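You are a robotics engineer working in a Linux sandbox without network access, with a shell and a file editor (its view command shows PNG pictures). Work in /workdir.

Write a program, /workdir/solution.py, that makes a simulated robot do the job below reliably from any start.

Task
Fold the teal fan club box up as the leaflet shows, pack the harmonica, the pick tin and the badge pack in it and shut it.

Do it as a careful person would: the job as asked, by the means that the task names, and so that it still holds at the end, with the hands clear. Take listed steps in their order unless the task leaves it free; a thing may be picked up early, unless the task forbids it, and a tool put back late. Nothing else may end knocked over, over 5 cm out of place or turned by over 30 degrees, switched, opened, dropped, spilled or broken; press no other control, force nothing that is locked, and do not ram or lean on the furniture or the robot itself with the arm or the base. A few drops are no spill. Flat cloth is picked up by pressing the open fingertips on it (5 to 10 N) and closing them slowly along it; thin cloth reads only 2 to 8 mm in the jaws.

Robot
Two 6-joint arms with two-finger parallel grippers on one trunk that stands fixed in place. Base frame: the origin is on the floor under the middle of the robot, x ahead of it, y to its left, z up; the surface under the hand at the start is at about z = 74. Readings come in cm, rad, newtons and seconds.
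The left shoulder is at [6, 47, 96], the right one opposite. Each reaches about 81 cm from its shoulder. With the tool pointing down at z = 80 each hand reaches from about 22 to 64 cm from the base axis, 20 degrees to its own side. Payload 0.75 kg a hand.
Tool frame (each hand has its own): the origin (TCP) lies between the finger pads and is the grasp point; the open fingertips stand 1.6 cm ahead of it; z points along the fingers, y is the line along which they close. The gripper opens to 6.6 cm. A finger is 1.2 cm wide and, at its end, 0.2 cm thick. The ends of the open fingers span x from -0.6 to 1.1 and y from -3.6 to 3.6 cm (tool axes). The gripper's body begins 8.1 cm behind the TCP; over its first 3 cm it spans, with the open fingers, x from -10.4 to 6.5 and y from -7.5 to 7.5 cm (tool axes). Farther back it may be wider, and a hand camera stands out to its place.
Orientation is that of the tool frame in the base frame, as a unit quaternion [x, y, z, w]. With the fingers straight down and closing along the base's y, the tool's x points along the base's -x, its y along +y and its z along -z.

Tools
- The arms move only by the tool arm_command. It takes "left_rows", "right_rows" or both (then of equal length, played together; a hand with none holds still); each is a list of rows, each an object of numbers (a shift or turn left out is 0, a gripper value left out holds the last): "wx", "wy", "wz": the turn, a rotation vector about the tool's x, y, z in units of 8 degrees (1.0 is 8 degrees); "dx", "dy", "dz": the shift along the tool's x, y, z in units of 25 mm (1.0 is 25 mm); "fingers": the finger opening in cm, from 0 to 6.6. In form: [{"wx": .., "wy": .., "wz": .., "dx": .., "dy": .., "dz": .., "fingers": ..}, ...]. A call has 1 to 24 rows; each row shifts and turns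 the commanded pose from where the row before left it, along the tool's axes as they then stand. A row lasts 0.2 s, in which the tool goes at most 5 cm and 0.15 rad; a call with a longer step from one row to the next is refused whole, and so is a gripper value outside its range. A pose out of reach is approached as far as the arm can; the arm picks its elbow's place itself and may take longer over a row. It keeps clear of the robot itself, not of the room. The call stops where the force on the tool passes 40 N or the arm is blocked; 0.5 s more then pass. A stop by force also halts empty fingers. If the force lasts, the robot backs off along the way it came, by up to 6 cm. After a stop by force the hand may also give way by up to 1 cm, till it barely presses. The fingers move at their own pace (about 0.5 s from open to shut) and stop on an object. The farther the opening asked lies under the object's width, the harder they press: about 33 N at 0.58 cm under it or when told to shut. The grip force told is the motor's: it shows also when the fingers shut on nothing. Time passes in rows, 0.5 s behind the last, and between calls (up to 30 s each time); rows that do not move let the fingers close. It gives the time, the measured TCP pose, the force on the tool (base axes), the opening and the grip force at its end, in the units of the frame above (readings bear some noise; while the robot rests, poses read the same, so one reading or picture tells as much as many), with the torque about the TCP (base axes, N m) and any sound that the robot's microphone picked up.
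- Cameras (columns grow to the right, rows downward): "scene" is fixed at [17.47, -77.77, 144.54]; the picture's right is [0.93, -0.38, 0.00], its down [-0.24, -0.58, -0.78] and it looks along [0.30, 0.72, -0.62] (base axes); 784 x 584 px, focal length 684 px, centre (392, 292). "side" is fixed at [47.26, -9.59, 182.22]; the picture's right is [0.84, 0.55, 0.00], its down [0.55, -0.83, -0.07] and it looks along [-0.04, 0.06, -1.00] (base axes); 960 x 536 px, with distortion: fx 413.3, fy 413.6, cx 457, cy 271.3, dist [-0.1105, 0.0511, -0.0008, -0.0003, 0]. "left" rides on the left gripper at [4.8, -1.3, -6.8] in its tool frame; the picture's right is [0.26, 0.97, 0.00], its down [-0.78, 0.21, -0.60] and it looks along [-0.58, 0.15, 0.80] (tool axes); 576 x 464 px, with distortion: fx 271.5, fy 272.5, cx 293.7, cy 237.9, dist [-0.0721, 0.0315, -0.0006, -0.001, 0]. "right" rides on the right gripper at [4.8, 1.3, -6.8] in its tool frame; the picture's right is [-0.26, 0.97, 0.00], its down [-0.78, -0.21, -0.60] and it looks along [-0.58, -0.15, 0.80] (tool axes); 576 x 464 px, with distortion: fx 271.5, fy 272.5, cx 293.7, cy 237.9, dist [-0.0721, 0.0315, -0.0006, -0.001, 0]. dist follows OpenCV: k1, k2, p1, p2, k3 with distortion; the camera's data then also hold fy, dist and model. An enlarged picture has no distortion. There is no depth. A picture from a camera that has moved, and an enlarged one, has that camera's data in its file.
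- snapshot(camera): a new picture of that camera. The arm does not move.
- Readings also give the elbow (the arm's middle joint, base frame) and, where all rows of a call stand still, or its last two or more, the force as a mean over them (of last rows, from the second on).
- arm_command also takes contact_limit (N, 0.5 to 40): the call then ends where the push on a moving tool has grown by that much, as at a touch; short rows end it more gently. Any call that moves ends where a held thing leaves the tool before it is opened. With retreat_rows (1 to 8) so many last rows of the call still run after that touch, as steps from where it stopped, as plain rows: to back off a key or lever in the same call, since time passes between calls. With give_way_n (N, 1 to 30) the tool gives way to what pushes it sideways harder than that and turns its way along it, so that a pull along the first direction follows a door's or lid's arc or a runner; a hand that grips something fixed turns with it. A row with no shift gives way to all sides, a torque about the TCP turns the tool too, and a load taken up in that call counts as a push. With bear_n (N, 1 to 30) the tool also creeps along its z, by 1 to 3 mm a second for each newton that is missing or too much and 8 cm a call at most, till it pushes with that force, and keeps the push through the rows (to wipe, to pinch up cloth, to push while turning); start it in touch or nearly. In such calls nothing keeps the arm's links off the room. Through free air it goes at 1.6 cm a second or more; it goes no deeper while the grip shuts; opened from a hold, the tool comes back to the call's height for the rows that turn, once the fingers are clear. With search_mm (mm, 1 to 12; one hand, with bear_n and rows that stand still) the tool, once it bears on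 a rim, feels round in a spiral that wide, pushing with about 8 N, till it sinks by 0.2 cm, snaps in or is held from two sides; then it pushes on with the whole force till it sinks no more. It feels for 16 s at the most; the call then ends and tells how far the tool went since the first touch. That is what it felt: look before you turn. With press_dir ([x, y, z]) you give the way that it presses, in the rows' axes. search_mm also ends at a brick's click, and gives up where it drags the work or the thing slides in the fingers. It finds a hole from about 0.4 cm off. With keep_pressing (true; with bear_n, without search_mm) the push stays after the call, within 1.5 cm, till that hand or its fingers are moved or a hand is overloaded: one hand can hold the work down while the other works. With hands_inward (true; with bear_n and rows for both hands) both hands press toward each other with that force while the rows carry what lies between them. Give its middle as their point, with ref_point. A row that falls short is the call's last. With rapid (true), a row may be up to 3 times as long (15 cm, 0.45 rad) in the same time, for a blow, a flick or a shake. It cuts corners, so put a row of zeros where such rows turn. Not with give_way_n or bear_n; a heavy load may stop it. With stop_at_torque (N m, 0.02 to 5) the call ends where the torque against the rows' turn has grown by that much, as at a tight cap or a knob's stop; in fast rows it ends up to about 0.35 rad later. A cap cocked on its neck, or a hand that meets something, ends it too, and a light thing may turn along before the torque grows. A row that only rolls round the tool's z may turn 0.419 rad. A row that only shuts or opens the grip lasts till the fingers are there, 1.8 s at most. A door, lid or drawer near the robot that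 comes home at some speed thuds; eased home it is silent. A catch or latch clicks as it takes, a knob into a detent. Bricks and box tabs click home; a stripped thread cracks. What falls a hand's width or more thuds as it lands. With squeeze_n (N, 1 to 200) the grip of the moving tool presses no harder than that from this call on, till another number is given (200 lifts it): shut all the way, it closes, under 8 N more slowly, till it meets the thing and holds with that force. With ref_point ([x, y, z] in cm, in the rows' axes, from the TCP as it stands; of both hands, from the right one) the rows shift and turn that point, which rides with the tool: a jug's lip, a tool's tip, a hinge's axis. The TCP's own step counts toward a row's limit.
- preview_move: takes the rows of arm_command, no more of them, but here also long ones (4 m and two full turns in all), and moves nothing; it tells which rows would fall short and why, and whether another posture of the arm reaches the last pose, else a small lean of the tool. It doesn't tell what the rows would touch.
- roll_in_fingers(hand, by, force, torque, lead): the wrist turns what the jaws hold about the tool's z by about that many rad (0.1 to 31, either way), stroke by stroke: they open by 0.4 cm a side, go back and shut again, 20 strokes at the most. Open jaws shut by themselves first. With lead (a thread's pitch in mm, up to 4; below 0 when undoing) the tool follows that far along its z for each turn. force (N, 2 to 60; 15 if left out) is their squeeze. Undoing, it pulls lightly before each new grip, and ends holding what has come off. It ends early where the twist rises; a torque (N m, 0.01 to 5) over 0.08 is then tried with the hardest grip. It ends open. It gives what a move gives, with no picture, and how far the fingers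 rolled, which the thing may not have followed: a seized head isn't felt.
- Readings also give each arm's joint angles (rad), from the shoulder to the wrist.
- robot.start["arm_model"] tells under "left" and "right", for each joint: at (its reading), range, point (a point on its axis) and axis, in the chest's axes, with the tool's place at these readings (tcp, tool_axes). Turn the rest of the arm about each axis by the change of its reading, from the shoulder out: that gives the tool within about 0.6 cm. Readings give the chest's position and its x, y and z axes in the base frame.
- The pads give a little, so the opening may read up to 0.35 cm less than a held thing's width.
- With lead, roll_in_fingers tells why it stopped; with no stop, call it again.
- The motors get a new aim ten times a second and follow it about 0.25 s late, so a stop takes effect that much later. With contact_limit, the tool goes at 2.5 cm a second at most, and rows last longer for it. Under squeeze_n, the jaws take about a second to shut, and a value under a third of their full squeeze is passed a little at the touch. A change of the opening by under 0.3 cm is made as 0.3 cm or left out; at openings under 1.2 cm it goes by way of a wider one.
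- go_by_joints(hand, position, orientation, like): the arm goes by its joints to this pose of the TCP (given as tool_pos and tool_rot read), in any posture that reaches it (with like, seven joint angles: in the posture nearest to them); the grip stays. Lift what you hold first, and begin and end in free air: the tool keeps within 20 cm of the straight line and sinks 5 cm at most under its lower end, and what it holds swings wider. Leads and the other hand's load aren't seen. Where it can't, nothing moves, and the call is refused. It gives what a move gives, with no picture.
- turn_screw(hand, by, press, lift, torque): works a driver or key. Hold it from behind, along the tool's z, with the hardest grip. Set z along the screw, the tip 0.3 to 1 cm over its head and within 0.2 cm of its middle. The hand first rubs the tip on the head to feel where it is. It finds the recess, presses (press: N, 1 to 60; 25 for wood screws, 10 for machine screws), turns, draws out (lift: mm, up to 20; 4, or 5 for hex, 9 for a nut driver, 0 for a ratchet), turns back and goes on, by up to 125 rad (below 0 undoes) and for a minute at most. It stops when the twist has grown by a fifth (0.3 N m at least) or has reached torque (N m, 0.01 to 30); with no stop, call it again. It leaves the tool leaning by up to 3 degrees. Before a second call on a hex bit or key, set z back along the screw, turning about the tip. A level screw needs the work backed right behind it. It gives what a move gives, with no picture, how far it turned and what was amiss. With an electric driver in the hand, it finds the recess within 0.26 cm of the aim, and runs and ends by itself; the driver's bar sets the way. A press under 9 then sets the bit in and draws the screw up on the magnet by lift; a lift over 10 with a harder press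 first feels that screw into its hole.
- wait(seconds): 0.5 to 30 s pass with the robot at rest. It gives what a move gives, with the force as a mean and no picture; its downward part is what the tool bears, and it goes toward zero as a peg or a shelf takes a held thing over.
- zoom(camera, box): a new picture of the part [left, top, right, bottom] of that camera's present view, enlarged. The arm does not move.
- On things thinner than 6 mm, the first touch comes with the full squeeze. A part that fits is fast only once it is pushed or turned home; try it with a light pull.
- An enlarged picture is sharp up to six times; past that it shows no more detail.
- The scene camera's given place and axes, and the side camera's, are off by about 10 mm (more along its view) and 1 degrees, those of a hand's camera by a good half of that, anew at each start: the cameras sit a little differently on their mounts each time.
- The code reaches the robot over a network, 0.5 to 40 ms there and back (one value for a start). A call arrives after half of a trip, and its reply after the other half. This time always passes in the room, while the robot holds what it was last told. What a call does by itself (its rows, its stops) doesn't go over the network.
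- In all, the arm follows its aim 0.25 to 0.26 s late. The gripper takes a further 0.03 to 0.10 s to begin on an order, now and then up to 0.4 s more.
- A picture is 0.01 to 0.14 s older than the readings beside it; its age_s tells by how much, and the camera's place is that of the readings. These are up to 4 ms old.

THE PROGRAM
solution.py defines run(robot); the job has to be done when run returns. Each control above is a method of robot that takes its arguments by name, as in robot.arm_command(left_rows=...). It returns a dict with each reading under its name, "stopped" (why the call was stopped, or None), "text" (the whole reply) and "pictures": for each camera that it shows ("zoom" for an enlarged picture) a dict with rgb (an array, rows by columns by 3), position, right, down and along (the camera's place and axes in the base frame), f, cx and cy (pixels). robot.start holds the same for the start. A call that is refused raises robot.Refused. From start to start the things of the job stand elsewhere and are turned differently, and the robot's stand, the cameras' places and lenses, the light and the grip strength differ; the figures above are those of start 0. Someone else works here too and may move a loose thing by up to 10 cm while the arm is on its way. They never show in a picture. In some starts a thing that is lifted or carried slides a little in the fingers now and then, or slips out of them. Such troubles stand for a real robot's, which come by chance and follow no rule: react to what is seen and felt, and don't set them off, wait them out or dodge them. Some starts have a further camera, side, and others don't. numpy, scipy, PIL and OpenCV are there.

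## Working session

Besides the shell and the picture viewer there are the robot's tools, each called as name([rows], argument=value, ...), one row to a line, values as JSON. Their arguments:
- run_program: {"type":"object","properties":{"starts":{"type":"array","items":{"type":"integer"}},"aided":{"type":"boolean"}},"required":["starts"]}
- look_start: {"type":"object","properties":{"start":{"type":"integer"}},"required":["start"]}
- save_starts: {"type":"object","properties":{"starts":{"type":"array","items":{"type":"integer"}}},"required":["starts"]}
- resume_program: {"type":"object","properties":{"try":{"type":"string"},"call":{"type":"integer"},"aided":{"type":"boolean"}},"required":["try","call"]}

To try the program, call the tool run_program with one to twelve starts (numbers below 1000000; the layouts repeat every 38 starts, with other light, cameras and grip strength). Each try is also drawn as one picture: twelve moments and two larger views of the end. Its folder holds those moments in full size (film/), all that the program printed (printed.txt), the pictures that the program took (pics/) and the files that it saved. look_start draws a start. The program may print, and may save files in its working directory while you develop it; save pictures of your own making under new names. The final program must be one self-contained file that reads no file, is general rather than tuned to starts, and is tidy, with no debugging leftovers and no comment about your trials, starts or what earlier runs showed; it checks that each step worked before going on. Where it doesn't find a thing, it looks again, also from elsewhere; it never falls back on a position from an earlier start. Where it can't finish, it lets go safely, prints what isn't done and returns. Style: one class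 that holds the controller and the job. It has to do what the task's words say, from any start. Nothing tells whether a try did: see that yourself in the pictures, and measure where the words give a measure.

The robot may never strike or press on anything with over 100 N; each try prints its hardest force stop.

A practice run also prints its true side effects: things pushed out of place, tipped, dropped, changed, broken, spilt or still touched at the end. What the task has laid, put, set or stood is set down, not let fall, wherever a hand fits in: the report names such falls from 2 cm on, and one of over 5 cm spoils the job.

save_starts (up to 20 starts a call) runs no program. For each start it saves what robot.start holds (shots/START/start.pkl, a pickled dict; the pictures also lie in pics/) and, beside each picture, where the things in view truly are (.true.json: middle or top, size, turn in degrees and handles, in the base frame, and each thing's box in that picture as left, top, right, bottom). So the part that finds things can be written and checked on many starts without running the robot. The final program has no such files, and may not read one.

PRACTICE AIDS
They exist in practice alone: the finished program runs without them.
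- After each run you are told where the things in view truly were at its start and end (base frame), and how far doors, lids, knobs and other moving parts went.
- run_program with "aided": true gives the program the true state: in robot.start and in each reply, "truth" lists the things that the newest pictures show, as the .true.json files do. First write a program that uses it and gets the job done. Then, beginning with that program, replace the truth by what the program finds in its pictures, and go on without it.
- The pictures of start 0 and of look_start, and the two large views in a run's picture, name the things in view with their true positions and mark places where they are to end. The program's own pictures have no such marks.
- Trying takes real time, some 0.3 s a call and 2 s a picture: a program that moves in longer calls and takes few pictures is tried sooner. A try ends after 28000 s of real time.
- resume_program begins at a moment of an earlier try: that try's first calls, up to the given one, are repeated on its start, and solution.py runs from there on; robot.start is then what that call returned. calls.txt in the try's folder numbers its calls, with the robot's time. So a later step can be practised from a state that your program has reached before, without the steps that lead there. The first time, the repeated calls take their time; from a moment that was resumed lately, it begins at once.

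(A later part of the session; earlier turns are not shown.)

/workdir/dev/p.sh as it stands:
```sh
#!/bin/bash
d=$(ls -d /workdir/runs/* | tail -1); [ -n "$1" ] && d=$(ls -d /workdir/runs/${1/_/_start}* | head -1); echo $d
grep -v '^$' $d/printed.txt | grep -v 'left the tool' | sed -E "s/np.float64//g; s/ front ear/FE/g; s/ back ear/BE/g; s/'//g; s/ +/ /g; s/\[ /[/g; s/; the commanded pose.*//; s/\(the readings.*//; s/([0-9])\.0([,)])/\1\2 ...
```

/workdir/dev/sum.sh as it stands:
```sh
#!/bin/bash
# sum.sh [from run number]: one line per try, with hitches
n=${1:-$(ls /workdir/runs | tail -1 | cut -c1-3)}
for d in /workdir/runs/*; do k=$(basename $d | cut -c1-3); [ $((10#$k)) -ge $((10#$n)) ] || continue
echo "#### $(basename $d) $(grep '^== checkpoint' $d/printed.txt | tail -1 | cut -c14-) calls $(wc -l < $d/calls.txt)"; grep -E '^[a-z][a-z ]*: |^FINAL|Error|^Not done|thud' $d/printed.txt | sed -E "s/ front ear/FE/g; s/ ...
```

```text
truly, at the end (base frame, cm): teal fan club box middle [35.2, -10.4, 74.1], turned 177.0 degrees; harmonica middle [34.4, -15.9, 75.2], turned -3.0 degrees; teal fan club box inside top [35.2, -10.6, 74.3], turned 177.0 degrees; pick tin middle [32.1, -8.2, 75.2], turned -91.0 degrees; badge pack middle [38.4, -8.7, 75.3], turned 87.0 degrees; teal fan club box right back ear middle [29.4, -18.5, 76.7], turned to 89.4 degrees (shut 90.0, open 0.0); teal fan club box back wall middle [34.8, -19.2, 76.7], turned to 87.6 degrees (shut 90.0, open 0.0); picking board middle [41.4, 30.8, 74.4], turned 39.0 degrees; teal fan club box left back ear middle [40.1, -19.0, 76.7], turned to 89.4 degrees (shut 90.0, open 0.0); teal fan club box lid middle [35.2, -11.1, 78.8], turned to 94.6 degrees (shut 90.0, open 0.0); teal fan club box right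 lid wing middle [27.5, -10.5, 76.9], turned to 90.8 degrees (shut 90.0, open 0.0); teal fan club box right side middle [27.0, -10.0, 76.7], turned to 89.6 degrees (shut 90.0, open 0.0); teal fan club box left lid wing middle [42.8, -11.2, 76.9], turned to 91.3 degrees (shut 90.0, open 0.0); teal fan club box left side middle [43.4, -10.8, 76.7], turned to 89.6 degrees (shut 90.0, open 0.0); teal fan club box wall top middle [35.6, -2.1, 79.1], turned to 91.9 degrees (shut 90.0, open 0.0); teal fan club box lid flap middle [35.6, -2.9, 76.5], turned to 85.1 degrees (shut 90.0, open 0.0)
truly, parts that move: teal fan club box right side turns from 90 (shut) to 0 (open) degrees: -0 at the start, -0 to 139.9 on the way, 89.6 at the end; teal fan club box right front ear turns from 90 (shut) to 0 (open) degrees: -0 at the start, -11 to 135.1 on the way, 89.6 at the end; teal fan club box right back ear turns from 90 (shut) to 0 (open) degrees: -0 at the start, -11 to 140.7 on the way, 89.4 at the end; teal fan club box front wall turns from 90 (shut) to 0 (open) degrees: -0 at the start, -0.7 to 95.2 on the way, 89.4 at the end; teal fan club box back wall turns from 90 (shut) to 0 (open) degrees: -0.1 at the start, -1.5 to 90.5 on the way, 87.6 at the end; teal fan club box wall top turns from 90 (shut) to 0 (open) degrees: -0 at the start, -2.3 to 95.1 on the way, 91.9 at the end; teal fan club box inner wall turns from 90 (shut) to 0 (open) degrees: 0 at the start, 0 to 124.5 on the way, 87.3 at the end; teal fan club box left side turns from 90 (shut) to 0 (open) degrees: -0 at the start, -0 to 144.5 on the way, 89.6 at the end

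start 10: the program ran to its end; ended at 1405 s after 840 calls; force stops 1, the hardest at 40 N; side effects: none; picture: runs/069_start10/film.png
truly, at the start (base frame, cm): teal fan club box middle [44.3, -13.4, 74.1], turned 152.0 degrees; harmonica middle [51.1, 35.7, 75.8], turned -174.0 degrees; teal fan club box inside top [44.2, -13.6, 74.3], turned 152.0 degrees; pick tin middle [51.9, 27.7, 75.8], turned -174.0 degrees; badge pack middle [52.9, 18.3, 75.9], turned -174.0 degrees; teal fan club box right side middle [34.9, -8.4, 74.1], turned to -0.0 degrees (shut 90.0, open 0.0); teal fan club box right back ear middle [29.7, -18.2, 74.1], turned to 0.0 degrees (shut 90.0, open 0.0); teal fan club box right front ear middle [40.2, 1.5, 74.1], turned to -0.0 degrees (shut 90.0, open 0.0); teal fan club box back wall middle [39.1, -23.3, 74.1], turned to -0.0 degrees (shut 90.0, open 0.0); teal fan club box front wall middle [49.6, -3.5, 74.1], turned to -0.0 degrees (shut 90.0, open 0.0); picking board middle [52.0, 26.3, 74.4], turned -174.0 degrees; teal fan club box wall top middle [50.9, -1.0, 74.1], turned to -0.0 degrees (shut 90.0, open 0.0); teal fan club box inner wall middle [52.2, 1.4, 74.1], turned to 0.0 degrees (shut 90.0, open 0.0); teal fan club box right lid wing middle [25.4, -28.5, 74.1], turned to 0.0 degrees (shut 90.0, open 0.0); teal fan club box left side middle [53.7, -18.4, 74.1], turned to -0.0 degrees (shut 90.0, open 0.0); teal fan club box lid middle [34.1, -32.7, 74.1], turned to 0.0 degrees (shut 90.0, open 0.0)
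truly, at the end (base frame, cm): teal fan club box middle [35.2, -9.7, 74.1], turned -180.0 degrees; harmonica middle [34.8, -14.8, 75.2], turned -179.0 degrees; teal fan club box inside top [35.2, -9.9, 74.3], turned -180.0 degrees; pick tin middle [31.9, -8.1, 75.2], turned 94.0 degrees; badge pack middle [38.4, -8.2, 75.3], turned 90.0 degrees; teal fan club box right back ear middle [29.9, -18.1, 76.7], turned to 89.4 degrees (shut 90.0, open 0.0); teal fan club box back wall middle [35.3, -18.5, 76.7], turned to 87.5 degrees (shut 90.0, open 0.0); teal fan club box left back ear middle [40.6, -18.0, 76.7], turned to 89.4 degrees (shut 90.0, open 0.0); teal fan club box lid middle [35.2, -10.4, 79.0], turned to 93.6 degrees (shut 90.0, open 0.0); teal fan club box right lid wing middle [27.5, -10.2, 77.0], turned to 88.9 degrees (shut 90.0, open 0.0); teal fan club box right side middle [27.1, -9.7, 76.7], turned to 89.4 degrees (shut 90.0, open 0.0); teal fan club box left lid wing middle [42.9, -10.1, 77.0], turned to 91.9 degrees (shut 90.0, open 0.0); picking board middle [52.0, 26.3, 74.4], turned -174.0 degrees; teal fan club box left side middle [43.4, -9.7, 76.7], turned to 89.4 degrees (shut 90.0, open 0.0); teal fan club box wall top middle [35.2, -1.4, 79.2], turned to 90.4 degrees (shut 90.0, open 0.0); teal fan club box lid flap middle [35.2, -2.2, 76.8], turned to 86.1 degrees (shut 90.0, open 0.0)
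truly, parts that move: teal fan club box right side turns from 90 (shut) to 0 (open) degrees: -0 at the start, -0 to 140.7 on the way, 89.4 at the end; teal fan club box right back ear turns from 90 (shut) to 0 (open) degrees: 0 at the start, -12.7 to 139.6 on the way, 89.4 at the end; teal fan club box right front ear turns from 90 (shut) to 0 (open) degrees: -0 at the start, -12.7 to 137.1 on the way, 89.6 at the end; teal fan club box back wall turns from 90 (shut) to 0 (open) degrees: -0 at the start, -2.1 to 90.5 on the way, 87.5 at the end; teal fan club box front wall turns from 90 (shut) to 0 (open) degrees: -0 at the start, -1.3 to 94.8 on the way, 89.4 at the end; teal fan club box wall top turns from 90 (shut) to 0 (open) degrees: -0 at the start, -3.2 to 95.3 on the way, 90.4 at the end; teal fan club box inner wall turns from 90 (shut) to 0 (open) degrees: 0 at the start, 0 to 122 on the way, 88.8 at the end; teal fan club box right lid wing turns from 90 (shut) to 0 (open) degrees: 0 at the start, 0 to 150.3 on the way, 88.9 at the end

start 13: the program ran to its end; ended at 1513 s after 923 calls; force stops 3, the hardest at 48 N; side effects: none; picture: runs/069_start13/film.png
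truly, at the start (base frame, cm): teal fan club box middle [39.1, -14.5, 74.1], turned 155.0 degrees; harmonica middle [36.2, 26.4, 75.8], turned -110.0 degrees; teal fan club box inside top [39.1, -14.7, 74.3], turned 155.0 degrees; pick tin middle [43.8, 23.7, 75.8], turned -110.0 degrees; badge pack middle [52.7, 20.5, 75.9], turned -110.0 degrees; teal fan club box right side middle [29.4, -10.1, 74.1], turned to -0.0 degrees (shut 90.0, open 0.0); teal fan club box right front ear middle [34.1, 0.1, 74.1], turned to -0.0 degrees (shut 90.0, open 0.0); teal fan club box front wall middle [43.8, -4.4, 74.1], turned to -0.0 degrees (shut 90.0, open 0.0); teal fan club box right back ear middle [24.8, -20.2, 74.1], turned to 0.0 degrees (shut 90.0, open 0.0); teal fan club box back wall middle [34.5, -24.7, 74.1], turned to -0.0 degrees (shut 90.0, open 0.0); picking board middle [45.2, 23.2, 74.4], turned -110.0 degrees; teal fan club box wall top middle [45.0, -1.8, 74.1], turned to -0.0 degrees (shut 90.0, open 0.0); teal fan club box left side middle [48.8, -19.0, 74.1], turned to -0.0 degrees (shut 90.0, open 0.0); teal fan club box inner wall middle [46.1, 0.8, 74.1], turned to 0.0 degrees (shut 90.0, open 0.0); teal fan club box left front ear middle [53.5, -8.7, 74.1], turned to -0.0 degrees (shut 90.0, open 0.0); teal fan club box left back ear middle [44.2, -29.1, 74.1], turned to 0.0 degrees (shut 90.0, open 0.0)
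truly, at the end (base frame, cm): teal fan club box middle [35.7, -9.9, 74.1], turned 179.0 degrees; harmonica middle [35.4, -15.0, 75.2], turned 178.0 degrees; teal fan club box inside top [35.7, -10.1, 74.3], turned 179.0 degrees; pick tin middle [33.0, -7.4, 75.2], turned -91.0 degrees; badge pack middle [39.3, -8.5, 75.3], turned -90.0 degrees; teal fan club box right back ear middle [30.2, -18.1, 76.7], turned to 89.5 degrees (shut 90.0, open 0.0); teal fan club box back wall middle [35.5, -18.6, 76.7], turned to 88.2 degrees (shut 90.0, open 0.0); teal fan club box left back ear middle [40.9, -18.4, 76.7], turned to 89.5 degrees (shut 90.0, open 0.0); teal fan club box lid middle [35.7, -10.5, 78.9], turned to 93.6 degrees (shut 90.0, open 0.0); picking board middle [45.2, 23.2, 74.4], turned -110.0 degrees; teal fan club box right lid wing middle [28.0, -10.1, 76.9], turned to 88.6 degrees (shut 90.0, open 0.0); teal fan club box right side middle [27.5, -9.7, 76.7], turned to 89.5 degrees (shut 90.0, open 0.0); teal fan club box left lid wing middle [43.2, -10.4, 76.9], turned to 95.8 degrees (shut 90.0, open 0.0); teal fan club box left side middle [43.9, -10.1, 76.7], turned to 89.5 degrees (shut 90.0, open 0.0); teal fan club box wall top middle [35.9, -1.5, 79.2], turned to 88.1 degrees (shut 90.0, open 0.0); teal fan club box lid flap middle [35.9, -2.3, 76.6], turned to 86.3 degrees (shut 90.0, open 0.0)
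truly, parts that move: teal fan club box right side turns from 90 (shut) to 0 (open) degrees: -0 at the start, -0 to 139.8 on the way, 89.5 at the end; teal fan club box right front ear turns from 90 (shut) to 0 (open) degrees: -0 at the start, -10.8 to 138.1 on the way, 89.6 at the end; teal fan club box front wall turns from 90 (shut) to 0 (open) degrees: -0 at the start, -2 to 94.9 on the way, 89.4 at the end; teal fan club box right back ear turns from 90 (shut) to 0 (open) degrees: 0 at the start, -10.7 to 137.6 on the way, 89.5 at the end; teal fan club box back wall turns from 90 (shut) to 0 (open) degrees: -0 at the start, -1.2 to 90.5 on the way, 88.2 at the end; teal fan club box wall top turns from 90 (shut) to 0 (open) degrees: -0 at the start, -2.4 to 95.1 on the way, 88.1 at the end; teal fan club box left side turns from 90 (shut) to 0 (open) degrees: -0 at the start, -0 to 142.2 on the way, 89.5 at the end; teal fan club box inner wall turns from 90 (shut) to 0 (open) degrees: 0 at the start, -0.1 to 122.3 on the way, 91.1 at the end

start 16: the program ran to its end; ended at 1526 s after 890 calls; force stops 2, the hardest at 45 N; side effects: none; picture: runs/069_start16/film.png
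truly, at the start (base frame, cm): teal fan club box middle [41.9, -24.0, 74.1], turned 161.0 degrees; harmonica middle [41.1, 24.7, 75.8], turned 171.0 degrees; teal fan club box inside top [41.8, -24.2, 74.3], turned 161.0 degrees; pick tin middle [39.8, 16.8, 75.8], turned 171.0 degrees; badge pack middle [38.2, 7.5, 75.9], turned 171.0 degrees; teal fan club box right side middle [31.8, -20.6, 74.1], turned to -0.0 degrees (shut 90.0, open 0.0); teal fan club box right front ear middle [35.5, -9.9, 74.1], turned to -0.0 degrees (shut 90.0, open 0.0); teal fan club box front wall middle [45.6, -13.5, 74.1], turned to -0.0 degrees (shut 90.0, open 0.0); teal fan club box right back ear middle [28.2, -31.1, 74.1], turned to 0.0 degrees (shut 90.0, open 0.0); teal fan club box back wall middle [38.2, -34.6, 74.1], turned to -0.0 degrees (shut 90.0, open 0.0); teal fan club box wall top middle [46.5, -10.8, 74.1], turned to -0.0 degrees (shut 90.0, open 0.0); teal fan club box left side middle [52.0, -27.5, 74.1], turned to -0.0 degrees (shut 90.0, open 0.0); teal fan club box inner wall middle [47.4, -8.1, 74.1], turned to 0.0 degrees (shut 90.0, open 0.0); picking board middle [39.5, 15.4, 74.4], turned 171.0 degrees; teal fan club box left front ear middle [55.6, -16.9, 74.1], turned to -0.0 degrees (shut 90.0, open 0.0); teal fan club box left back ear middle [48.3, -38.0, 74.1], turned to 0.0 degrees (shut 90.0, open 0.0)
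truly, at the end (base frame, cm): teal fan club box middle [36.0, -9.5, 74.1], turned 179.0 degrees; harmonica middle [35.5, -14.6, 75.2], turned 179.0 degrees; teal fan club box inside top [36.0, -9.7, 74.3], turned 179.0 degrees; pick tin middle [32.8, -7.7, 75.2], turned 92.0 degrees; badge pack middle [39.3, -8.0, 75.3], turned 89.0 degrees; teal fan club box right back ear middle [30.5, -17.8, 76.7], turned to 89.5 degrees (shut 90.0, open 0.0); teal fan club box back wall middle [35.9, -18.2, 76.7], turned to 88.5 degrees (shut 90.0, open 0.0); teal fan club box left back ear middle [41.3, -17.9, 76.7], turned to 89.5 degrees (shut 90.0, open 0.0); teal fan club box lid middle [36.0, -10.1, 78.9], turned to 93.6 degrees (shut 90.0, open 0.0); picking board middle [39.6, 15.8, 74.4], turned 171.0 degrees; teal fan club box right lid wing middle [28.3, -9.8, 76.9], turned to 88.2 degrees (shut 90.0, open 0.0); teal fan club box right side middle [27.9, -9.4, 76.7], turned to 89.5 degrees (shut 90.0, open 0.0); teal fan club box left lid wing middle [43.7, -10.0, 76.9], turned to 91.0 degrees (shut 90.0, open 0.0); teal fan club box left side middle [44.2, -9.6, 76.7], turned to 89.5 degrees (shut 90.0, open 0.0); teal fan club box wall top middle [36.2, -1.2, 79.2], turned to 88.8 degrees (shut 90.0, open 0.0); teal fan club box lid flap middle [36.1, -2.0, 76.5], turned to 86.3 degrees (shut 90.0, open 0.0)
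truly, parts that move: teal fan club box right side turns from 90 (shut) to 0 (open) degrees: -0 at the start, -0 to 144.2 on the way, 89.5 at the end; teal fan club box right front ear turns from 90 (shut) to 0 (open) degrees: -0 at the start, -22.2 to 137.7 on the way, 89.6 at the end; teal fan club box front wall turns from 90 (shut) to 0 (open) degrees: -0 at the start, -1 to 95.1 on the way, 89.4 at the end; teal fan club box right back ear turns from 90 (shut) to 0 (open) degrees: 0 at the start, -22.2 to 137.3 on the way, 89.5 at the end; teal fan club box back wall turns from 90 (shut) to 0 (open) degrees: -0 at the start, -0.6 to 90.5 on the way, 88.5 at the end; teal fan club box wall top turns from 90 (shut) to 0 (open) degrees: -0 at the start, -2.8 to 94.7 on the way, 88.8 at the end; teal fan club box left side turns from 90 (shut) to 0 (open) degrees: -0 at the start, -0 to 141.9 on the way, 89.5 at the end; teal fan club box inner wall turns from 90 (shut) to 0 (open) degrees: 0 at the start, -0.1 to 123.3 on the way, 90.4 at the end

start 17: the program ran to its end; ended at 1459 s after 879 calls; force stops 2, the hardest at 46 N; side effects: none; picture: runs/069_start17/film.png
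truly, at the start (base frame, cm): teal fan club box middle [42.7, -3.0, 74.1], turned 164.0 degrees; harmonica middle [30.0, 39.9, 75.8], turned -119.0 degrees; teal fan club box inside top [42.6, -3.2, 74.3], turned 164.0 degrees; pick tin middle [37.0, 36.0, 75.8], turned -119.0 degrees; badge pack middle [45.3, 31.5, 75.9], turned -119.0 degrees; teal fan club box right side middle [32.4, 0.0, 74.1], turned to -0.0 degrees (shut 90.0, open 0.0); teal fan club box right front ear middle [35.6, 10.8, 74.1], turned to -0.0 degrees (shut 90.0, open 0.0); teal fan club box right back ear middle [29.3, -10.6, 74.1], turned to 0.0 degrees (shut 90.0, open 0.0); teal fan club box front wall middle [45.8, 7.7, 74.1], turned to -0.0 degrees (shut 90.0, open 0.0); teal fan club box back wall middle [39.5, -13.7, 74.1], turned to -0.0 degrees (shut 90.0, open 0.0); teal fan club box wall top middle [46.6, 10.4, 74.1], turned to -0.0 degrees (shut 90.0, open 0.0); teal fan club box inner wall middle [47.4, 13.1, 74.1], turned to 0.0 degrees (shut 90.0, open 0.0); picking board middle [38.3, 35.3, 74.4], turned -119.0 degrees; teal fan club box right lid wing middle [27.1, -21.5, 74.1], turned to 0.0 degrees (shut 90.0, open 0.0); teal fan club box left side middle [52.9, -6.0, 74.1], turned to -0.0 degrees (shut 90.0, open 0.0); teal fan club box lid middle [36.5, -23.9, 74.1], turned to 0.0 degrees (shut 90.0, open 0.0)
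truly, at the end (base frame, cm): teal fan club box middle [34.8, -9.9, 74.1], turned 178.0 degrees; harmonica middle [34.2, -15.1, 75.2], turned -1.0 degrees; teal fan club box inside top [34.8, -10.1, 74.3], turned 178.0 degrees; pick tin middle [31.3, -7.8, 75.2], turned -90.0 degrees; badge pack middle [38.1, -8.3, 75.3], turned 88.0 degrees; teal fan club box right back ear middle [29.2, -18.1, 76.7], turned to 89.4 degrees (shut 90.0, open 0.0); teal fan club box back wall middle [34.6, -18.7, 76.7], turned to 87.6 degrees (shut 90.0, open 0.0); picking board middle [38.3, 35.3, 74.4], turned -119.0 degrees; teal fan club box left back ear middle [39.9, -18.4, 76.7], turned to 89.4 degrees (shut 90.0, open 0.0); teal fan club box lid middle [34.8, -10.7, 78.8], turned to 94.6 degrees (shut 90.0, open 0.0); teal fan club box right lid wing middle [27.1, -10.2, 76.9], turned to 89.1 degrees (shut 90.0, open 0.0); teal fan club box right side middle [26.7, -9.7, 76.7], turned to 89.6 degrees (shut 90.0, open 0.0); teal fan club box left lid wing middle [42.5, -10.6, 76.9], turned to 89.8 degrees (shut 90.0, open 0.0); teal fan club box left side middle [43.0, -10.2, 76.7], turned to 89.6 degrees (shut 90.0, open 0.0); teal fan club box wall top middle [35.1, -1.6, 79.1], turned to 92.4 degrees (shut 90.0, open 0.0); teal fan club box lid flap middle [35.0, -2.4, 76.5], turned to 85.1 degrees (shut 90.0, open 0.0)
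truly, parts that move: teal fan club box right side turns from 90 (shut) to 0 (open) degrees: -0 at the start, -0 to 141.9 on the way, 89.6 at the end; teal fan club box right front ear turns from 90 (shut) to 0 (open) degrees: -0 at the start, -15.8 to 139.5 on the way, 89.6 at the end; teal fan club box right back ear turns from 90 (shut) to 0 (open) degrees: 0 at the start, -15.8 to 141.7 on the way, 89.4 at the end; teal fan club box front wall turns from 90 (shut) to 0 (open) degrees: -0 at the start, -3.9 to 92.3 on the way, 89.4 at the end; teal fan club box back wall turns from 90 (shut) to 0 (open) degrees: -0 at the start, -1.3 to 90.5 on the way, 87.6 at the end; teal fan club box wall top turns from 90 (shut) to 0 (open) degrees: -0 at the start, -5.8 to 95.1 on the way, 92.4 at the end; teal fan club box inner wall turns from 90 (shut) to 0 (open) degrees: 0 at the start, 0 to 123.3 on the way, 86.8 at the end; teal fan club box right lid wing turns from 90 (shut) to 0 (open) degrees: 0 at the start, 0 to 150.9 on the way, 89.1 at the end

start 18: the program ran to its end; ended at 1598 s after 963 calls; force stops 3, the hardest at 45 N; side effects: none; picture: runs/069_start18/film.png
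truly, at the start (base frame, cm): teal fan club box middle [35.0, -10.2, 74.1], turned -178.0 degrees; harmonica middle [46.8, 38.4, 75.8], turned 146.0 degrees; teal fan club box inside top [35.0, -10.4, 74.3], turned -178.0 degrees; pick tin middle [42.3, 31.7, 75.8], turned 146.0 degrees; badge pack middle [37.0, 23.9, 75.9], turned 146.0 degrees; teal fan club box front wall middle [34.7, 0.9, 74.1], turned to -0.0 degrees (shut 90.0, open 0.0); teal fan club box wall top middle [34.6, 3.8, 74.1], turned to -0.0 degrees (shut 90.0, open 0.0); teal fan club box inner wall middle [34.5, 6.6, 74.1], turned to 0.0 degrees (shut 90.0, open 0.0); teal fan club box left side middle [45.7, -9.9, 74.1], turned to -0.0 degrees (shut 90.0, open 0.0); teal fan club box right side middle [24.4, -10.6, 74.1], turned to -0.0 degrees (shut 90.0, open 0.0); teal fan club box left front ear middle [45.3, 1.4, 74.1], turned to -0.0 degrees (shut 90.0, open 0.0); teal fan club box right front ear middle [24.0, 0.7, 74.1], turned to -0.0 degrees (shut 90.0, open 0.0); teal fan club box back wall middle [35.4, -21.4, 74.1], turned to -0.0 degrees (shut 90.0, open 0.0); teal fan club box left back ear middle [46.0, -21.0, 74.1], turned to 0.0 degrees (shut 90.0, open 0.0); teal fan club box right back ear middle [24.8, -21.7, 74.1], turned to 0.0 degrees (shut 90.0, open 0.0); picking board middle [41.5, 30.5, 74.4], turned 146.0 degrees
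truly, at the end (base frame, cm): teal fan club box middle [35.1, -9.6, 74.1], turned 179.0 degrees; harmonica middle [34.4, -14.9, 75.2], turned -180.0 degrees; teal fan club box inside top [35.1, -9.7, 74.3], turned 179.0 degrees; pick tin middle [32.0, -7.6, 75.2], turned 91.0 degrees; badge pack middle [38.5, -7.8, 75.3], turned -91.0 degrees; teal fan club box right back ear middle [29.6, -17.8, 76.7], turned to 89.6 degrees (shut 90.0, open 0.0); teal fan club box back wall middle [35.0, -18.2, 76.7], turned to 90.1 degrees (shut 90.0, open 0.0); picking board middle [41.5, 30.5, 74.4], turned 146.0 degrees; teal fan club box left back ear middle [40.4, -17.9, 76.7], turned to 89.7 degrees (shut 90.0, open 0.0); teal fan club box lid middle [35.1, -10.0, 79.0], turned to 90.9 degrees (shut 90.0, open 0.0); teal fan club box right lid wing middle [27.4, -9.7, 77.1], turned to 91.4 degrees (shut 90.0, open 0.0); teal fan club box right side middle [26.9, -9.5, 76.7], turned to 89.3 degrees (shut 90.0, open 0.0); teal fan club box left lid wing middle [42.6, -9.8, 77.1], turned to 95.4 degrees (shut 90.0, open 0.0); teal fan club box left side middle [43.3, -9.6, 76.7], turned to 89.3 degrees (shut 90.0, open 0.0); teal fan club box wall top middle [35.1, -1.2, 79.2], turned to 89.7 degrees (shut 90.0, open 0.0); teal fan club box lid flap middle [35.1, -1.9, 76.8], turned to 89.4 degrees (shut 90.0, open 0.0)
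truly, parts that move: teal fan club box front wall turns from 90 (shut) to 0 (open) degrees: -0 at the start, -1.9 to 96.8 on the way, 89.4 at the end; teal fan club box wall top turns from 90 (shut) to 0 (open) degrees: -0 at the start, -4 to 95 on the way, 89.7 at the end; teal fan club box inner wall turns from 90 (shut) to 0 (open) degrees: 0 at the start, 0 to 124.3 on the way, 89.5 at the end; teal fan club box left side turns from 90 (shut) to 0 (open) degrees: -0 at the start, -0 to 141.4 on the way, 89.3 at the end; teal fan club box right side turns from 90 (shut) to 0 (open) degrees: -0 at the start, -0 to 144.9 on the way, 89.3 at the end; teal fan club box left front ear turns from 90 (shut) to 0 (open) degrees: -0 at the start, -14.2 to 142.8 on the way, 89.6 at the end; teal fan club box right front ear turns from 90 (shut) to 0 (open) degrees: -0 at the start, -24.1 to 140 on the way, 90.9 at the end; teal fan club box back wall turns from 90 (shut) to 0 (open) degrees: -0 at the start, -0.9 to 90.5 on the way, 90.1 at the end

start 19: the program ran to its end; ended at 2462 s after 1569 calls; force stops 6, the hardest at 52 N; side effects: none; picture: runs/069_start19/film.png
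truly, at the start (base frame, cm): teal fan club box middle [45.5, -11.3, 74.1], turned 162.0 degrees; harmonica middle [38.2, 37.1, 75.8], turned -146.0 degrees; teal fan club box inside top [45.4, -11.5, 74.3], turned 162.0 degrees; pick tin middle [42.6, 30.5, 75.8], turned -146.0 degrees; badge pack middle [47.9, 22.6, 75.9], turned -146.0 degrees; teal fan club box right side middle [35.4, -8.0, 74.1], turned to -0.0 degrees (shut 90.0, open 0.0); teal fan club box right back ear middle [31.9, -18.5, 74.1], turned to 0.0 degrees (shut 90.0, open 0.0); picking board middle [43.5, 29.2, 74.4], turned -146.0 degrees; teal fan club box right front ear middle [38.9, 2.7, 74.1], turned to -0.0 degrees (shut 90.0, open 0.0); teal fan club box back wall middle [41.9, -21.9, 74.1], turned to -0.0 degrees (shut 90.0, open 0.0); teal fan club box front wall middle [49.0, -0.7, 74.1], turned to -0.0 degrees (shut 90.0, open 0.0); teal fan club box right lid wing middle [29.3, -29.3, 74.1], turned to 0.0 degrees (shut 90.0, open 0.0); teal fan club box wall top middle [49.9, 2.0, 74.1], turned to -0.0 degrees (shut 90.0, open 0.0); teal fan club box left side middle [55.6, -14.7, 74.1], turned to -0.0 degrees (shut 90.0, open 0.0); teal fan club box lid middle [38.6, -32.0, 74.1], turned to 0.0 degrees (shut 90.0, open 0.0); teal fan club box inner wall middle [50.8, 4.6, 74.1], turned to 0.0 degrees (shut 90.0, open 0.0)
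truly, at the end (base frame, cm): teal fan club box middle [35.7, -9.4, 74.1], turned 179.0 degrees; harmonica middle [35.5, -14.6, 75.2], turned 0.0 degrees; teal fan club box inside top [35.7, -9.5, 74.3], turned 179.0 degrees; pick tin middle [32.7, -7.7, 75.2], turned 92.0 degrees; badge pack middle [39.2, -7.8, 75.3], turned 89.0 degrees; teal fan club box right back ear middle [30.2, -17.6, 76.7], turned to 89.5 degrees (shut 90.0, open 0.0); teal fan club box back wall middle [35.6, -18.1, 76.7], turned to 88.6 degrees (shut 90.0, open 0.0); picking board middle [43.6, 29.2, 74.4], turned -146.0 degrees; teal fan club box left back ear middle [40.9, -17.8, 76.7], turned to 89.5 degrees (shut 90.0, open 0.0); teal fan club box lid middle [35.7, -10.0, 78.9], turned to 93.1 degrees (shut 90.0, open 0.0); teal fan club box right lid wing middle [28.2, -9.6, 77.0], turned to 95.2 degrees (shut 90.0, open 0.0); teal fan club box right side middle [27.5, -9.3, 76.7], turned to 89.4 degrees (shut 90.0, open 0.0); teal fan club box left lid wing middle [43.3, -9.8, 77.0], turned to 92.2 degrees (shut 90.0, open 0.0); teal fan club box left side middle [43.9, -9.5, 76.7], turned to 89.4 degrees (shut 90.0, open 0.0); teal fan club box wall top middle [35.8, -1.0, 79.2], turned to 83.3 degrees (shut 90.0, open 0.0); teal fan club box lid flap middle [35.8, -1.8, 76.6], turned to 86.9 degrees (shut 90.0, open 0.0)
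truly, parts that move: teal fan club box right side turns from 90 (shut) to 0 (open) degrees: -0 at the start, -0 to 140.4 on the way, 89.4 at the end; teal fan club box right back ear turns from 90 (shut) to 0 (open) degrees: 0 at the start, -12.1 to 138.1 on the way, 89.5 at the end; teal fan club box right front ear turns from 90 (shut) to 0 (open) degrees: -0 at the start, -12.2 to 134 on the way, 89.9 at the end; teal fan club box back wall turns from 90 (shut) to 0 (open) degrees: -0 at the start, -1.3 to 90.5 on the way, 88.6 at the end; teal fan club box front wall turns from 90 (shut) to 0 (open) degrees: -0 at the start, -0.7 to 95.6 on the way, 89.5 at the end; teal fan club box right lid wing turns from 90 (shut) to 0 (open) degrees: 0 at the start, 0 to 159.8 on the way, 95.2 at the end; teal fan club box wall top turns from 90 (shut) to 0 (open) degrees: -0 at the start, -2.4 to 95.1 on the way, 83.3 at the end; teal fan club box left side turns from 90 (shut) to 0 (open) degrees: -0 at the start, -0 to 144.6 on the way, 89.4 at the end
```

```bash
cd /workdir; dev/sum.sh 069 | cut -c1-220
```

```text
#### 069_start0  s16 call 909 t 1507.7 calls 916
FINAL {front: 89, top: 90, inner: 89, back: 88, lid: 94, flap: 86, near: 90, nearFE: 90, nearBE: 90, near wing: 90, far: 90, farFE: 90, farBE: 90, far wing: 90}
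#### 069_start1  s16 call 923 t 1524.9 calls 930
FINAL {front: 89, top: 89, inner: 90, back: 88, lid: 94, flap: 86, near: 90, nearFE: 90, nearBE: 90, near wing: 89, far: 90, farFE: 90, farBE: 90, far wing: 88}
#### 069_start10  s16 call 833 t 1396.5 calls 840
FINAL {front: 89, top: 90, inner: 89, back: 88, lid: 94, flap: 86, near: 89, nearFE: 90, nearBE: 89, near wing: 89, far: 89, farFE: 90, farBE: 89, far wing: 92}
#### 069_start13  s16 call 916 t 1503.7 calls 923
FINAL {front: 89, top: 88, inner: 91, back: 88, lid: 94, flap: 86, near: 90, nearFE: 90, nearBE: 90, near wing: 89, far: 90, farFE: 90, farBE: 90, far wing: 96}
#### 069_start16  s16 call 883 t 1517.2 calls 890
FINAL {front: 89, top: 89, inner: 90, back: 88, lid: 94, flap: 86, near: 90, nearFE: 90, nearBE: 90, near wing: 88, far: 90, farFE: 90, farBE: 90, far wing: 91}
#### 069_start17  s16 call 872 t 1449.5 calls 879
FINAL {front: 89, top: 92, inner: 87, back: 88, lid: 95, flap: 85, near: 90, nearFE: 90, nearBE: 89, near wing: 89, far: 90, farFE: 90, farBE: 89, far wing: 90}
#### 069_start18  s16 call 956 t 1589.0 calls 963
fold the far wing: the box is not as expected
FINAL {front: 89, top: 90, inner: 90, back: 90, lid: 91, flap: 89, near: 89, nearFE: 91, nearBE: 90, near wing: 91, far: 89, farFE: 90, farBE: 90, far wing: 95}
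#### 069_start19  s16 call 1562 t 2453.2 calls 1569
fold the near wing: the near wing panel does not stay upright
fold the near wing: the near wing panel does not stay upright
fold the near wing: the near wing panel does not stay upright
fold the near wing: the near wing panel does not stay upright
FINAL {front: 90, top: 83, inner: 96, back: 89, lid: 93, flap: 87, near: 89, nearFE: 90, nearBE: 90, near wing: 95, far: 89, farFE: 90, farBE: 90, far wing: 92}
#### 069_start3  s15 call 847 t 1398.3 calls 1091
shut the lid: the right hand was stopped
shut the lid: the right hand was stopped
shut the lid: the right hand was stopped
shut the lid: the right hand was stopped
shut the lid: the right hand was stopped
#### 069_start4  s15 call 898 t 1490.0 calls 1135
shut the lid: the right hand was stopped
shut the lid: the right hand was stopped
shut the lid: the right hand was stopped
shut the lid: the right hand was stopped
shut the lid: the right hand was stopped
#### 069_start6  s16 call 868 t 1464.0 calls 875
FINAL {front: 89, top: 89, inner: 90, back: 89, lid: 90, flap: 89, near: 89, nearFE: 90, nearBE: 90, near wing: 88, far: 89, farFE: 90, farBE: 90, far wing: 92}
#### 069_start9  s16 call 969 t 1606.2 calls 976
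FINAL {front: 89, top: 92, inner: 87, back: 88, lid: 95, flap: 85, near: 90, nearFE: 90, nearBE: 89, near wing: 91, far: 90, farFE: 90, farBE: 89, far wing: 91}
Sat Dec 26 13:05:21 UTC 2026
```

```bash
cd /workdir && cp -r src src_v6; for s in 3 4; do W=210 dev/p.sh 069_$s | sed -n '/^## 15/,$p' | head -16; done; W=200 dev/p.sh 069_19 | sed -n '/^## 10/,/^## 11/p' | grep -v est | head -24
```

```text
## 15 shut the lid
 lid seen 851 (34.5,-10.1,1,0) aim [0.23 -20.42 23.23] is [0.17 -20.35 23.14] F [-4 -2 -0.] w 6.6 0.1
 est [35.1 -9.9 0.9] {top: (93,1)}
 ridge 858 (34.5,-10.1,1,0) aim [0 8.3 5.3] is [-0.34 8.61 5.17] F [-0 1 13.] w 0.0 20.2
 lid 40 866 (34.5,-10.1,1,0) {back: 90.5,lid: 40.4} aim [-0 -3.19 12.16] is [0.2 -2.94 12.29] F [2 0 4.] w 6.6 0.1
 STOPPED call 868 stopped in row 7 (right hand): the force on the tool passed its limit at 40 N 
shut the lid: the right hand was stopped
 hitch 869 (35.8,-8.9,-1,0) {top: 87,inner: 92.1,near wing: 78.3,farBE: 93.7,harmonica: (34.8,-14.1,75.2,-1,0),pick tin: (32.5,-7.1,75.2,-88,0),badge pack: (39.2,-7,75.3,-90,0)} aim [1.48 -1.74 12.08] is [1.46 
 recovered 890 (35.7,-7.2,-1,0) {back: 43.2,lid: 19.3,farBE: 85.6,harmonica: (34.6,-12.4,75.2,-2,0),pick tin: (32.4,-5,75.2,-88,0),badge pack: (39,-5,75.3,-91,0)} aim [0.28 -16.36 23.39] is [0.34 -16.35 23.2 ] 
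 est [36.5 -6.9 -1.5] {top: (93,1),inner: (88,2),lid: (16,1)}
 steered 898 (34.5,-10,1,1) {harmonica: (33.6,-15.3,75.3,1,1),pick tin: (31,-8,75.4,-86,1),badge pack: (37.7,-7.7,75.4,-88,1)} aim [-9.39 -3.85 2.35] is [-9.28 -3.81 2.39] F [3 6 -4.] w 0.2 23.7
 lid seen 906 (34.5,-10.1,1,0) aim [0.04 -17.99 26.2 ] is [0.02 -18.03 26.34] F [5 4 1.] w 6.6 0.0
 est [34.9 -9.8 0.9] {top: (93,1),inner: (88,2),back: (47,1),lid: (13,1)}
 ridge 914 (34.5,-10.1,1,0) aim [0 8.3 5.3] is [-0.03 8.33 5.18] F [-5 7 17.] w 0.0 21.7
 lid 40 922 (34.5,-10.1,1,0) {back: 90.5,lid: 40.7,nearBE: 90,farBE: 90.0} aim [-0 -3.19 12.16] is [0.23 -3.16 12.08] F [-1 -2 3.] w 6.6 0.2
 STOPPED call 924 stopped in row 8 (right hand): the force on the tool passed its limit at 40 N 
## 15 shut the lid
 lid seen 902 (34.9,-9.4,0,0) aim [-0.07 -21.11 21.98] is [0.05 -21.15 22.01] F [-3 -1 -0.] w 6.59 0.1
 est [34.8 -9.5 0.9] {top: (93,1)}
 ridge 908 (35,-9.4,0,0) aim [0 8.3 5.3] is [-0.05 8.26 5.19] F [-0 4 16.] w 0.0 6.3
 lid 40 916 (35,-9.5,0,0) {back: 90.5,lid: 39.6,farBE: 90.0} aim [-0 -3.19 12.16] is [0.02 -3.24 12.04] F [-4 -5 2.] w 6.59 0.0
 STOPPED call 918 stopped in row 8 (right hand): the force on the tool passed its limit at 40 N 
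shut the lid: the right hand was stopped
 hitch 919 (36.4,-8.1,-1,0) {top: 87.9,inner: 91.2,near wing: 80.3,farBE: 94.7,harmonica: (35.9,-12.2,75.2,179,0),pick tin: (32.9,-5.9,75.2,90,0),badge pack: (39.8,-6.3,75.3,-89,0)} aim [1.53 -1.62 11.88] is [1
 recovered 940 (36.3,-6.9,-1,0) {back: 41.8,lid: 18.4,flap: 58.6,nearBE: 85.3,farBE: 85.6,harmonica: (35.7,-11.1,75.2,179,0),pick tin: (32.8,-4.5,75.2,89,0),badge pack: (39.6,-5,75.3,-90,0)} aim [0.24 -17.18 21
 est [36.4 -6.9 -0.9] {top: (93,1),inner: (88,2),lid: (15,1)}
 steered 946 (35.3,-9.5,1,0) {harmonica: (34.8,-13.7,75.3,-178,0),pick tin: (31.2,-7.3,75.4,90,0),badge pack: (38.5,-7.4,75.4,-87,0)} aim [-9.36 -3.71 2.35] is [-9.25 -3.64 2.28] F [3 8 -4.] w 0.19 33.2
 lid seen 954 (35.3,-9.5,1,0) aim [0 -18.32 25.95] is [-0.08 -18.26 26.23] F [2 2 -0.] w 6.57 0.0
 est [35.1 -9.5 1.6] {top: (93,1),inner: (88,2),lid: (15,1)}
 ridge 964 (35.3,-9.5,1,0) aim [0 8.3 5.3] is [-0.28 8.32 5.21] F [-1 4 16.] w 0.0 0.1
 lid 40 972 (35.3,-9.5,1,0) {back: 90.5,lid: 39.3,farBE: 90.0} aim [-0 -3.19 12.16] is [0.06 -3.14 12.2 ] F [-2 -2 2.] w 6.57 0.0
 STOPPED call 974 stopped in row 8 (right hand): the force on the tool passed its limit at 40 N 
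## 10 fold the near wing
 seen near wing 651 (39.2,-10.1,1,0) {near wing: 65.1} aim [-2.41 -21.93 11 ] is [-2.35 -21.93 10.89] F [-4 -2 -0.] w 6.58 0.1
 seen near wing 672 (40.1,-9.6,4,0) aim [-5.66 -21.69 11 ] is [-5.66 -21.69 10.93] F [-4 -2 -0.] w 6.6 0.0
 seen near wing 693 (41.3,-9.2,5,0) {near wing: 60.8} aim [-5.69 -21.65 11 ] is [-5.74 -21.61 10.91] F [-5 -2 0.] w 6.6 0.0
 seen near wing 728 (42.4,-10.2,3,0) {near wing: 57.1} aim [-5.71 -21.65 11 ] is [-5.6 -21.7 10.92] F [-6 -1 -0.] w 6.6 0.0
 seen near wing 751 (44,-9.7,4,0) {near wing: 52.7} aim [-6.07 -21.87 11 ] is [-6.05 -22.01 10.85] F [-5 -1 0.] w 6.6 0.1
 seen near wing 784 (42.7,-10.5,2,0) {top: 92.5,near wing: 55.8} aim [-5.91 -21.65 11 ] is [-5.88 -21.63 10.87] F [-4 -2 -0.] w 6.6 0.1
fold the near wing: the near wing panel does not stay upright
 hitch 784 (42.7,-10.5,2,0) aim [-5.91 -21.65 11 ] is [-5.88 -21.63 10.87] F [-4 -2 -0.] w 6.6 0.1
 recovered 796 (42.7,-10.5,2,0) aim [0.03 -1.9 11.6 ] is [0.01 -1.88 11.59] F [1 0 3.] w 6.6 0.1
 seen near wing 831 (42.4,-10.4,3,0) {near wing: 57.7} aim [-5.94 -21.66 11 ] is [-5.96 -21.74 10.86] F [-4 -2 -0.] w 6.58 0.0
 seen near wing 852 (44,-9.9,5,0) {near wing: 51.4} aim [-6.33 -21.76 11 ] is [-6.38 -21.76 10.86] F [-5 -2 1.] w 6.6 0.0
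 seen near wing 885 (42.6,-10.3,2,0) {near wing: 55.2} aim [-6.06 -21.69 11 ] is [-6.08 -21.74 10.97] F [-5 -2 1.] w 6.6 0.1
 seen near wing 920 (42.6,-10.2,2,0) {near wing: 52.5} aim [-5.96 -21.72 11 ] is [-5.89 -21.71 10.95] F [-4 -2 0.] w 6.6 0.0
 seen near wing 954 (42.3,-10.4,2,0) {near wing: 58.6} aim [-5.69 -21.63 11 ] is [-5.67 -21.74 10.95] F [-6 -2 0.] w 6.58 0.1
fold the near wing: the near wing panel does not stay upright
 hitch 954 (42.3,-10.4,2,0) aim [-5.69 -21.63 11 ] is [-5.67 -21.74 10.95] F [-6 -2 0.] w 6.58 0.1
 recovered 966 (42.3,-10.4,2,0) aim [0.03 -1.91 11.6 ] is [-0.04 -1.9 11.53] F [-0 1 2.] w 6.58 0.0
 seen near wing 990 (43.8,-9.9,4,0) {near wing: 52.7} aim [-5.95 -21.76 11 ] is [-5.89 -21.82 10.88] F [-5 -3 -1.] w 6.58 0.0
 seen near wing 1025 (42.5,-10.1,3,0) {near wing: 54.6} aim [-6.17 -21.67 11 ] is [-6.14 -21.66 10.93] F [-5 -2 0.] w 6.6 0.0
 seen near wing 1060 (42.6,-10.2,3,0) aim [-6.01 -21.71 11 ] is [-5.92 -21.71 11 ] F [-4 -1 1.] w 6.58 0.1
 seen near wing 1094 (42.5,-10.5,2,0) aim [-5.91 -21.68 11 ] is [-5.9 -21.67 10.97] F [-5 -2 -1.] w 6.6 0.2
 STOPPED call 1102 stopped in row 2 (right hand): the force on the tool passed its limit at 40 N 
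 seen near wing 1115 (43.8,-9.9,5,0) {near wing: 52.9} aim [-6.37 -21.78 11 ] is [-6.33 -21.86 10.95] F [-5 -2 -0.] w 6.6 0.0
```

```bash
cd /workdir && for s in 0 1 3 4 6 9 10 13 16 17 18 19; do echo -n "$s: "; python3 - <<EOF
import re
t=open('runs/069_start$s/printed.txt').read()
# last known wing angles before shut
pre=t.split('## 15')[0]
print([ (w, re.findall(r"'%s wing': ([-\d.]+)"%w,pre)[-3:]) for w in ('near','far')], re.findall(r'^  (press \d+) ',t.split('## 15')[1],flags=re.M))
EOF
done
```

```text
0: [('near', ['64.0', '90.6']), ('far', ['6.2', '67.8', '90.8'])] ['press 0', 'press 4']
1: [('near', ['64.1', '88.8']), ('far', ['6.3', '65.9', '89.0'])] ['press 0', 'press 4']
3: [('near', ['64.1', '80.1']), ('far', ['3.8', '63.9', '93.6'])] []
4: [('near', ['64.0', '82.4']), ('far', ['1.5', '68.5', '92.9'])] []
6: [('near', ['63.9', '82.5']), ('far', ['68.3', '93.0'])] ['press 0']
9: [('near', ['67.2', '90.9']), ('far', ['7.0', '68.1', '91.8'])] ['press 0', 'press 4']
10: [('near', ['65.6', '89.0']), ('far', ['64.8', '92.3'])] ['press 0', 'press 4']
13: [('near', ['63.9', '88.7']), ('far', ['66.2', '73.1', '96.2'])] ['press 0', 'press 4']
16: [('near', ['64.3', '88.3']), ('far', ['68.3', '91.5'])] ['press 0', 'press 4']
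17: [('near', ['65.1', '89.4']), ('far', ['5.6', '64.0', '90.3'])] ['press 0', 'press 4']
18: [('near', ['65.3', '91.5']), ('far', ['63.8', '75.4', '95.7'])] ['press 0']
19: [('near', ['67.6', '80.0', '95.3']), ('far', ['29.2', '64.3', '93.4'])] ['press 0', 'press 4']
```

```bash
cd /workdir && cat dev/lib.py | head -30; sed -n 652,672p runs/069_start19/calls.txt | cut -c1-220; ls runs/069_start19/pics | head -3; ls runs/069_start19/pics | wc -l
```

```text
import pickle,json,types,time,sys,glob
exec(''.join(open(f).read() for f in sorted(glob.glob('/workdir/src/*.py'))))
np.set_printoptions(precision=2,suppress=True,linewidth=220)
def load(run):
    if '_' not in run: run=sorted(glob.glob(f'/workdir/runs/{run}_*'))[0].split('/')[-1]
    d=pickle.load(open(f'/workdir/runs/{run}/log.pkl','rb'));J=BoxPacker.__new__(BoxPacker);J.arms=d['arms'];J.mount=d['mount']
    for p in d['log']:p['smooth']=cv2.GaussianBlur(p['rgb'].astype('f4'),(0,0),.8)
    return J,d
def draw(J,pic,state,col=(0,0,255),im=None):
    if im is None: im=(255*(pic['rgb'][...,::-1]/255.)**.7).astype('u1').copy()
    F=J.frames(state);i,l,px,n=visible_edges(pic,J.camera(pic,state),F)
    for p in px:cv2.circle(im,tuple((p*16).round().astype(int)),14,col,-1,cv2.LINE_AA,4)
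    return im
652 1145.2 s arm_command
653 1145.2 s snapshot
654 1146.5 s arm_command
655 1147.7 s arm_command
656 1148.8 s arm_command
657 1150.1 s arm_command
658 1151.6 s arm_command
659 1152.8 s arm_command
660 1154.2 s arm_command
661 1155.1 s arm_command
662 1156.5 s arm_command
663 1157.5 s arm_command
664 1158.4 s arm_command
665 1166.9 s wait
666 1168.4 s arm_command
667 1170.4 s arm_command
668 1171.3 s arm_command
669 1172.4 s arm_command
670 1173.2 s go_by_joints
671 1174.7 s arm_command
672 1174.7 s snapshot
000_left.json
000_left.png
000_right.json
462
```

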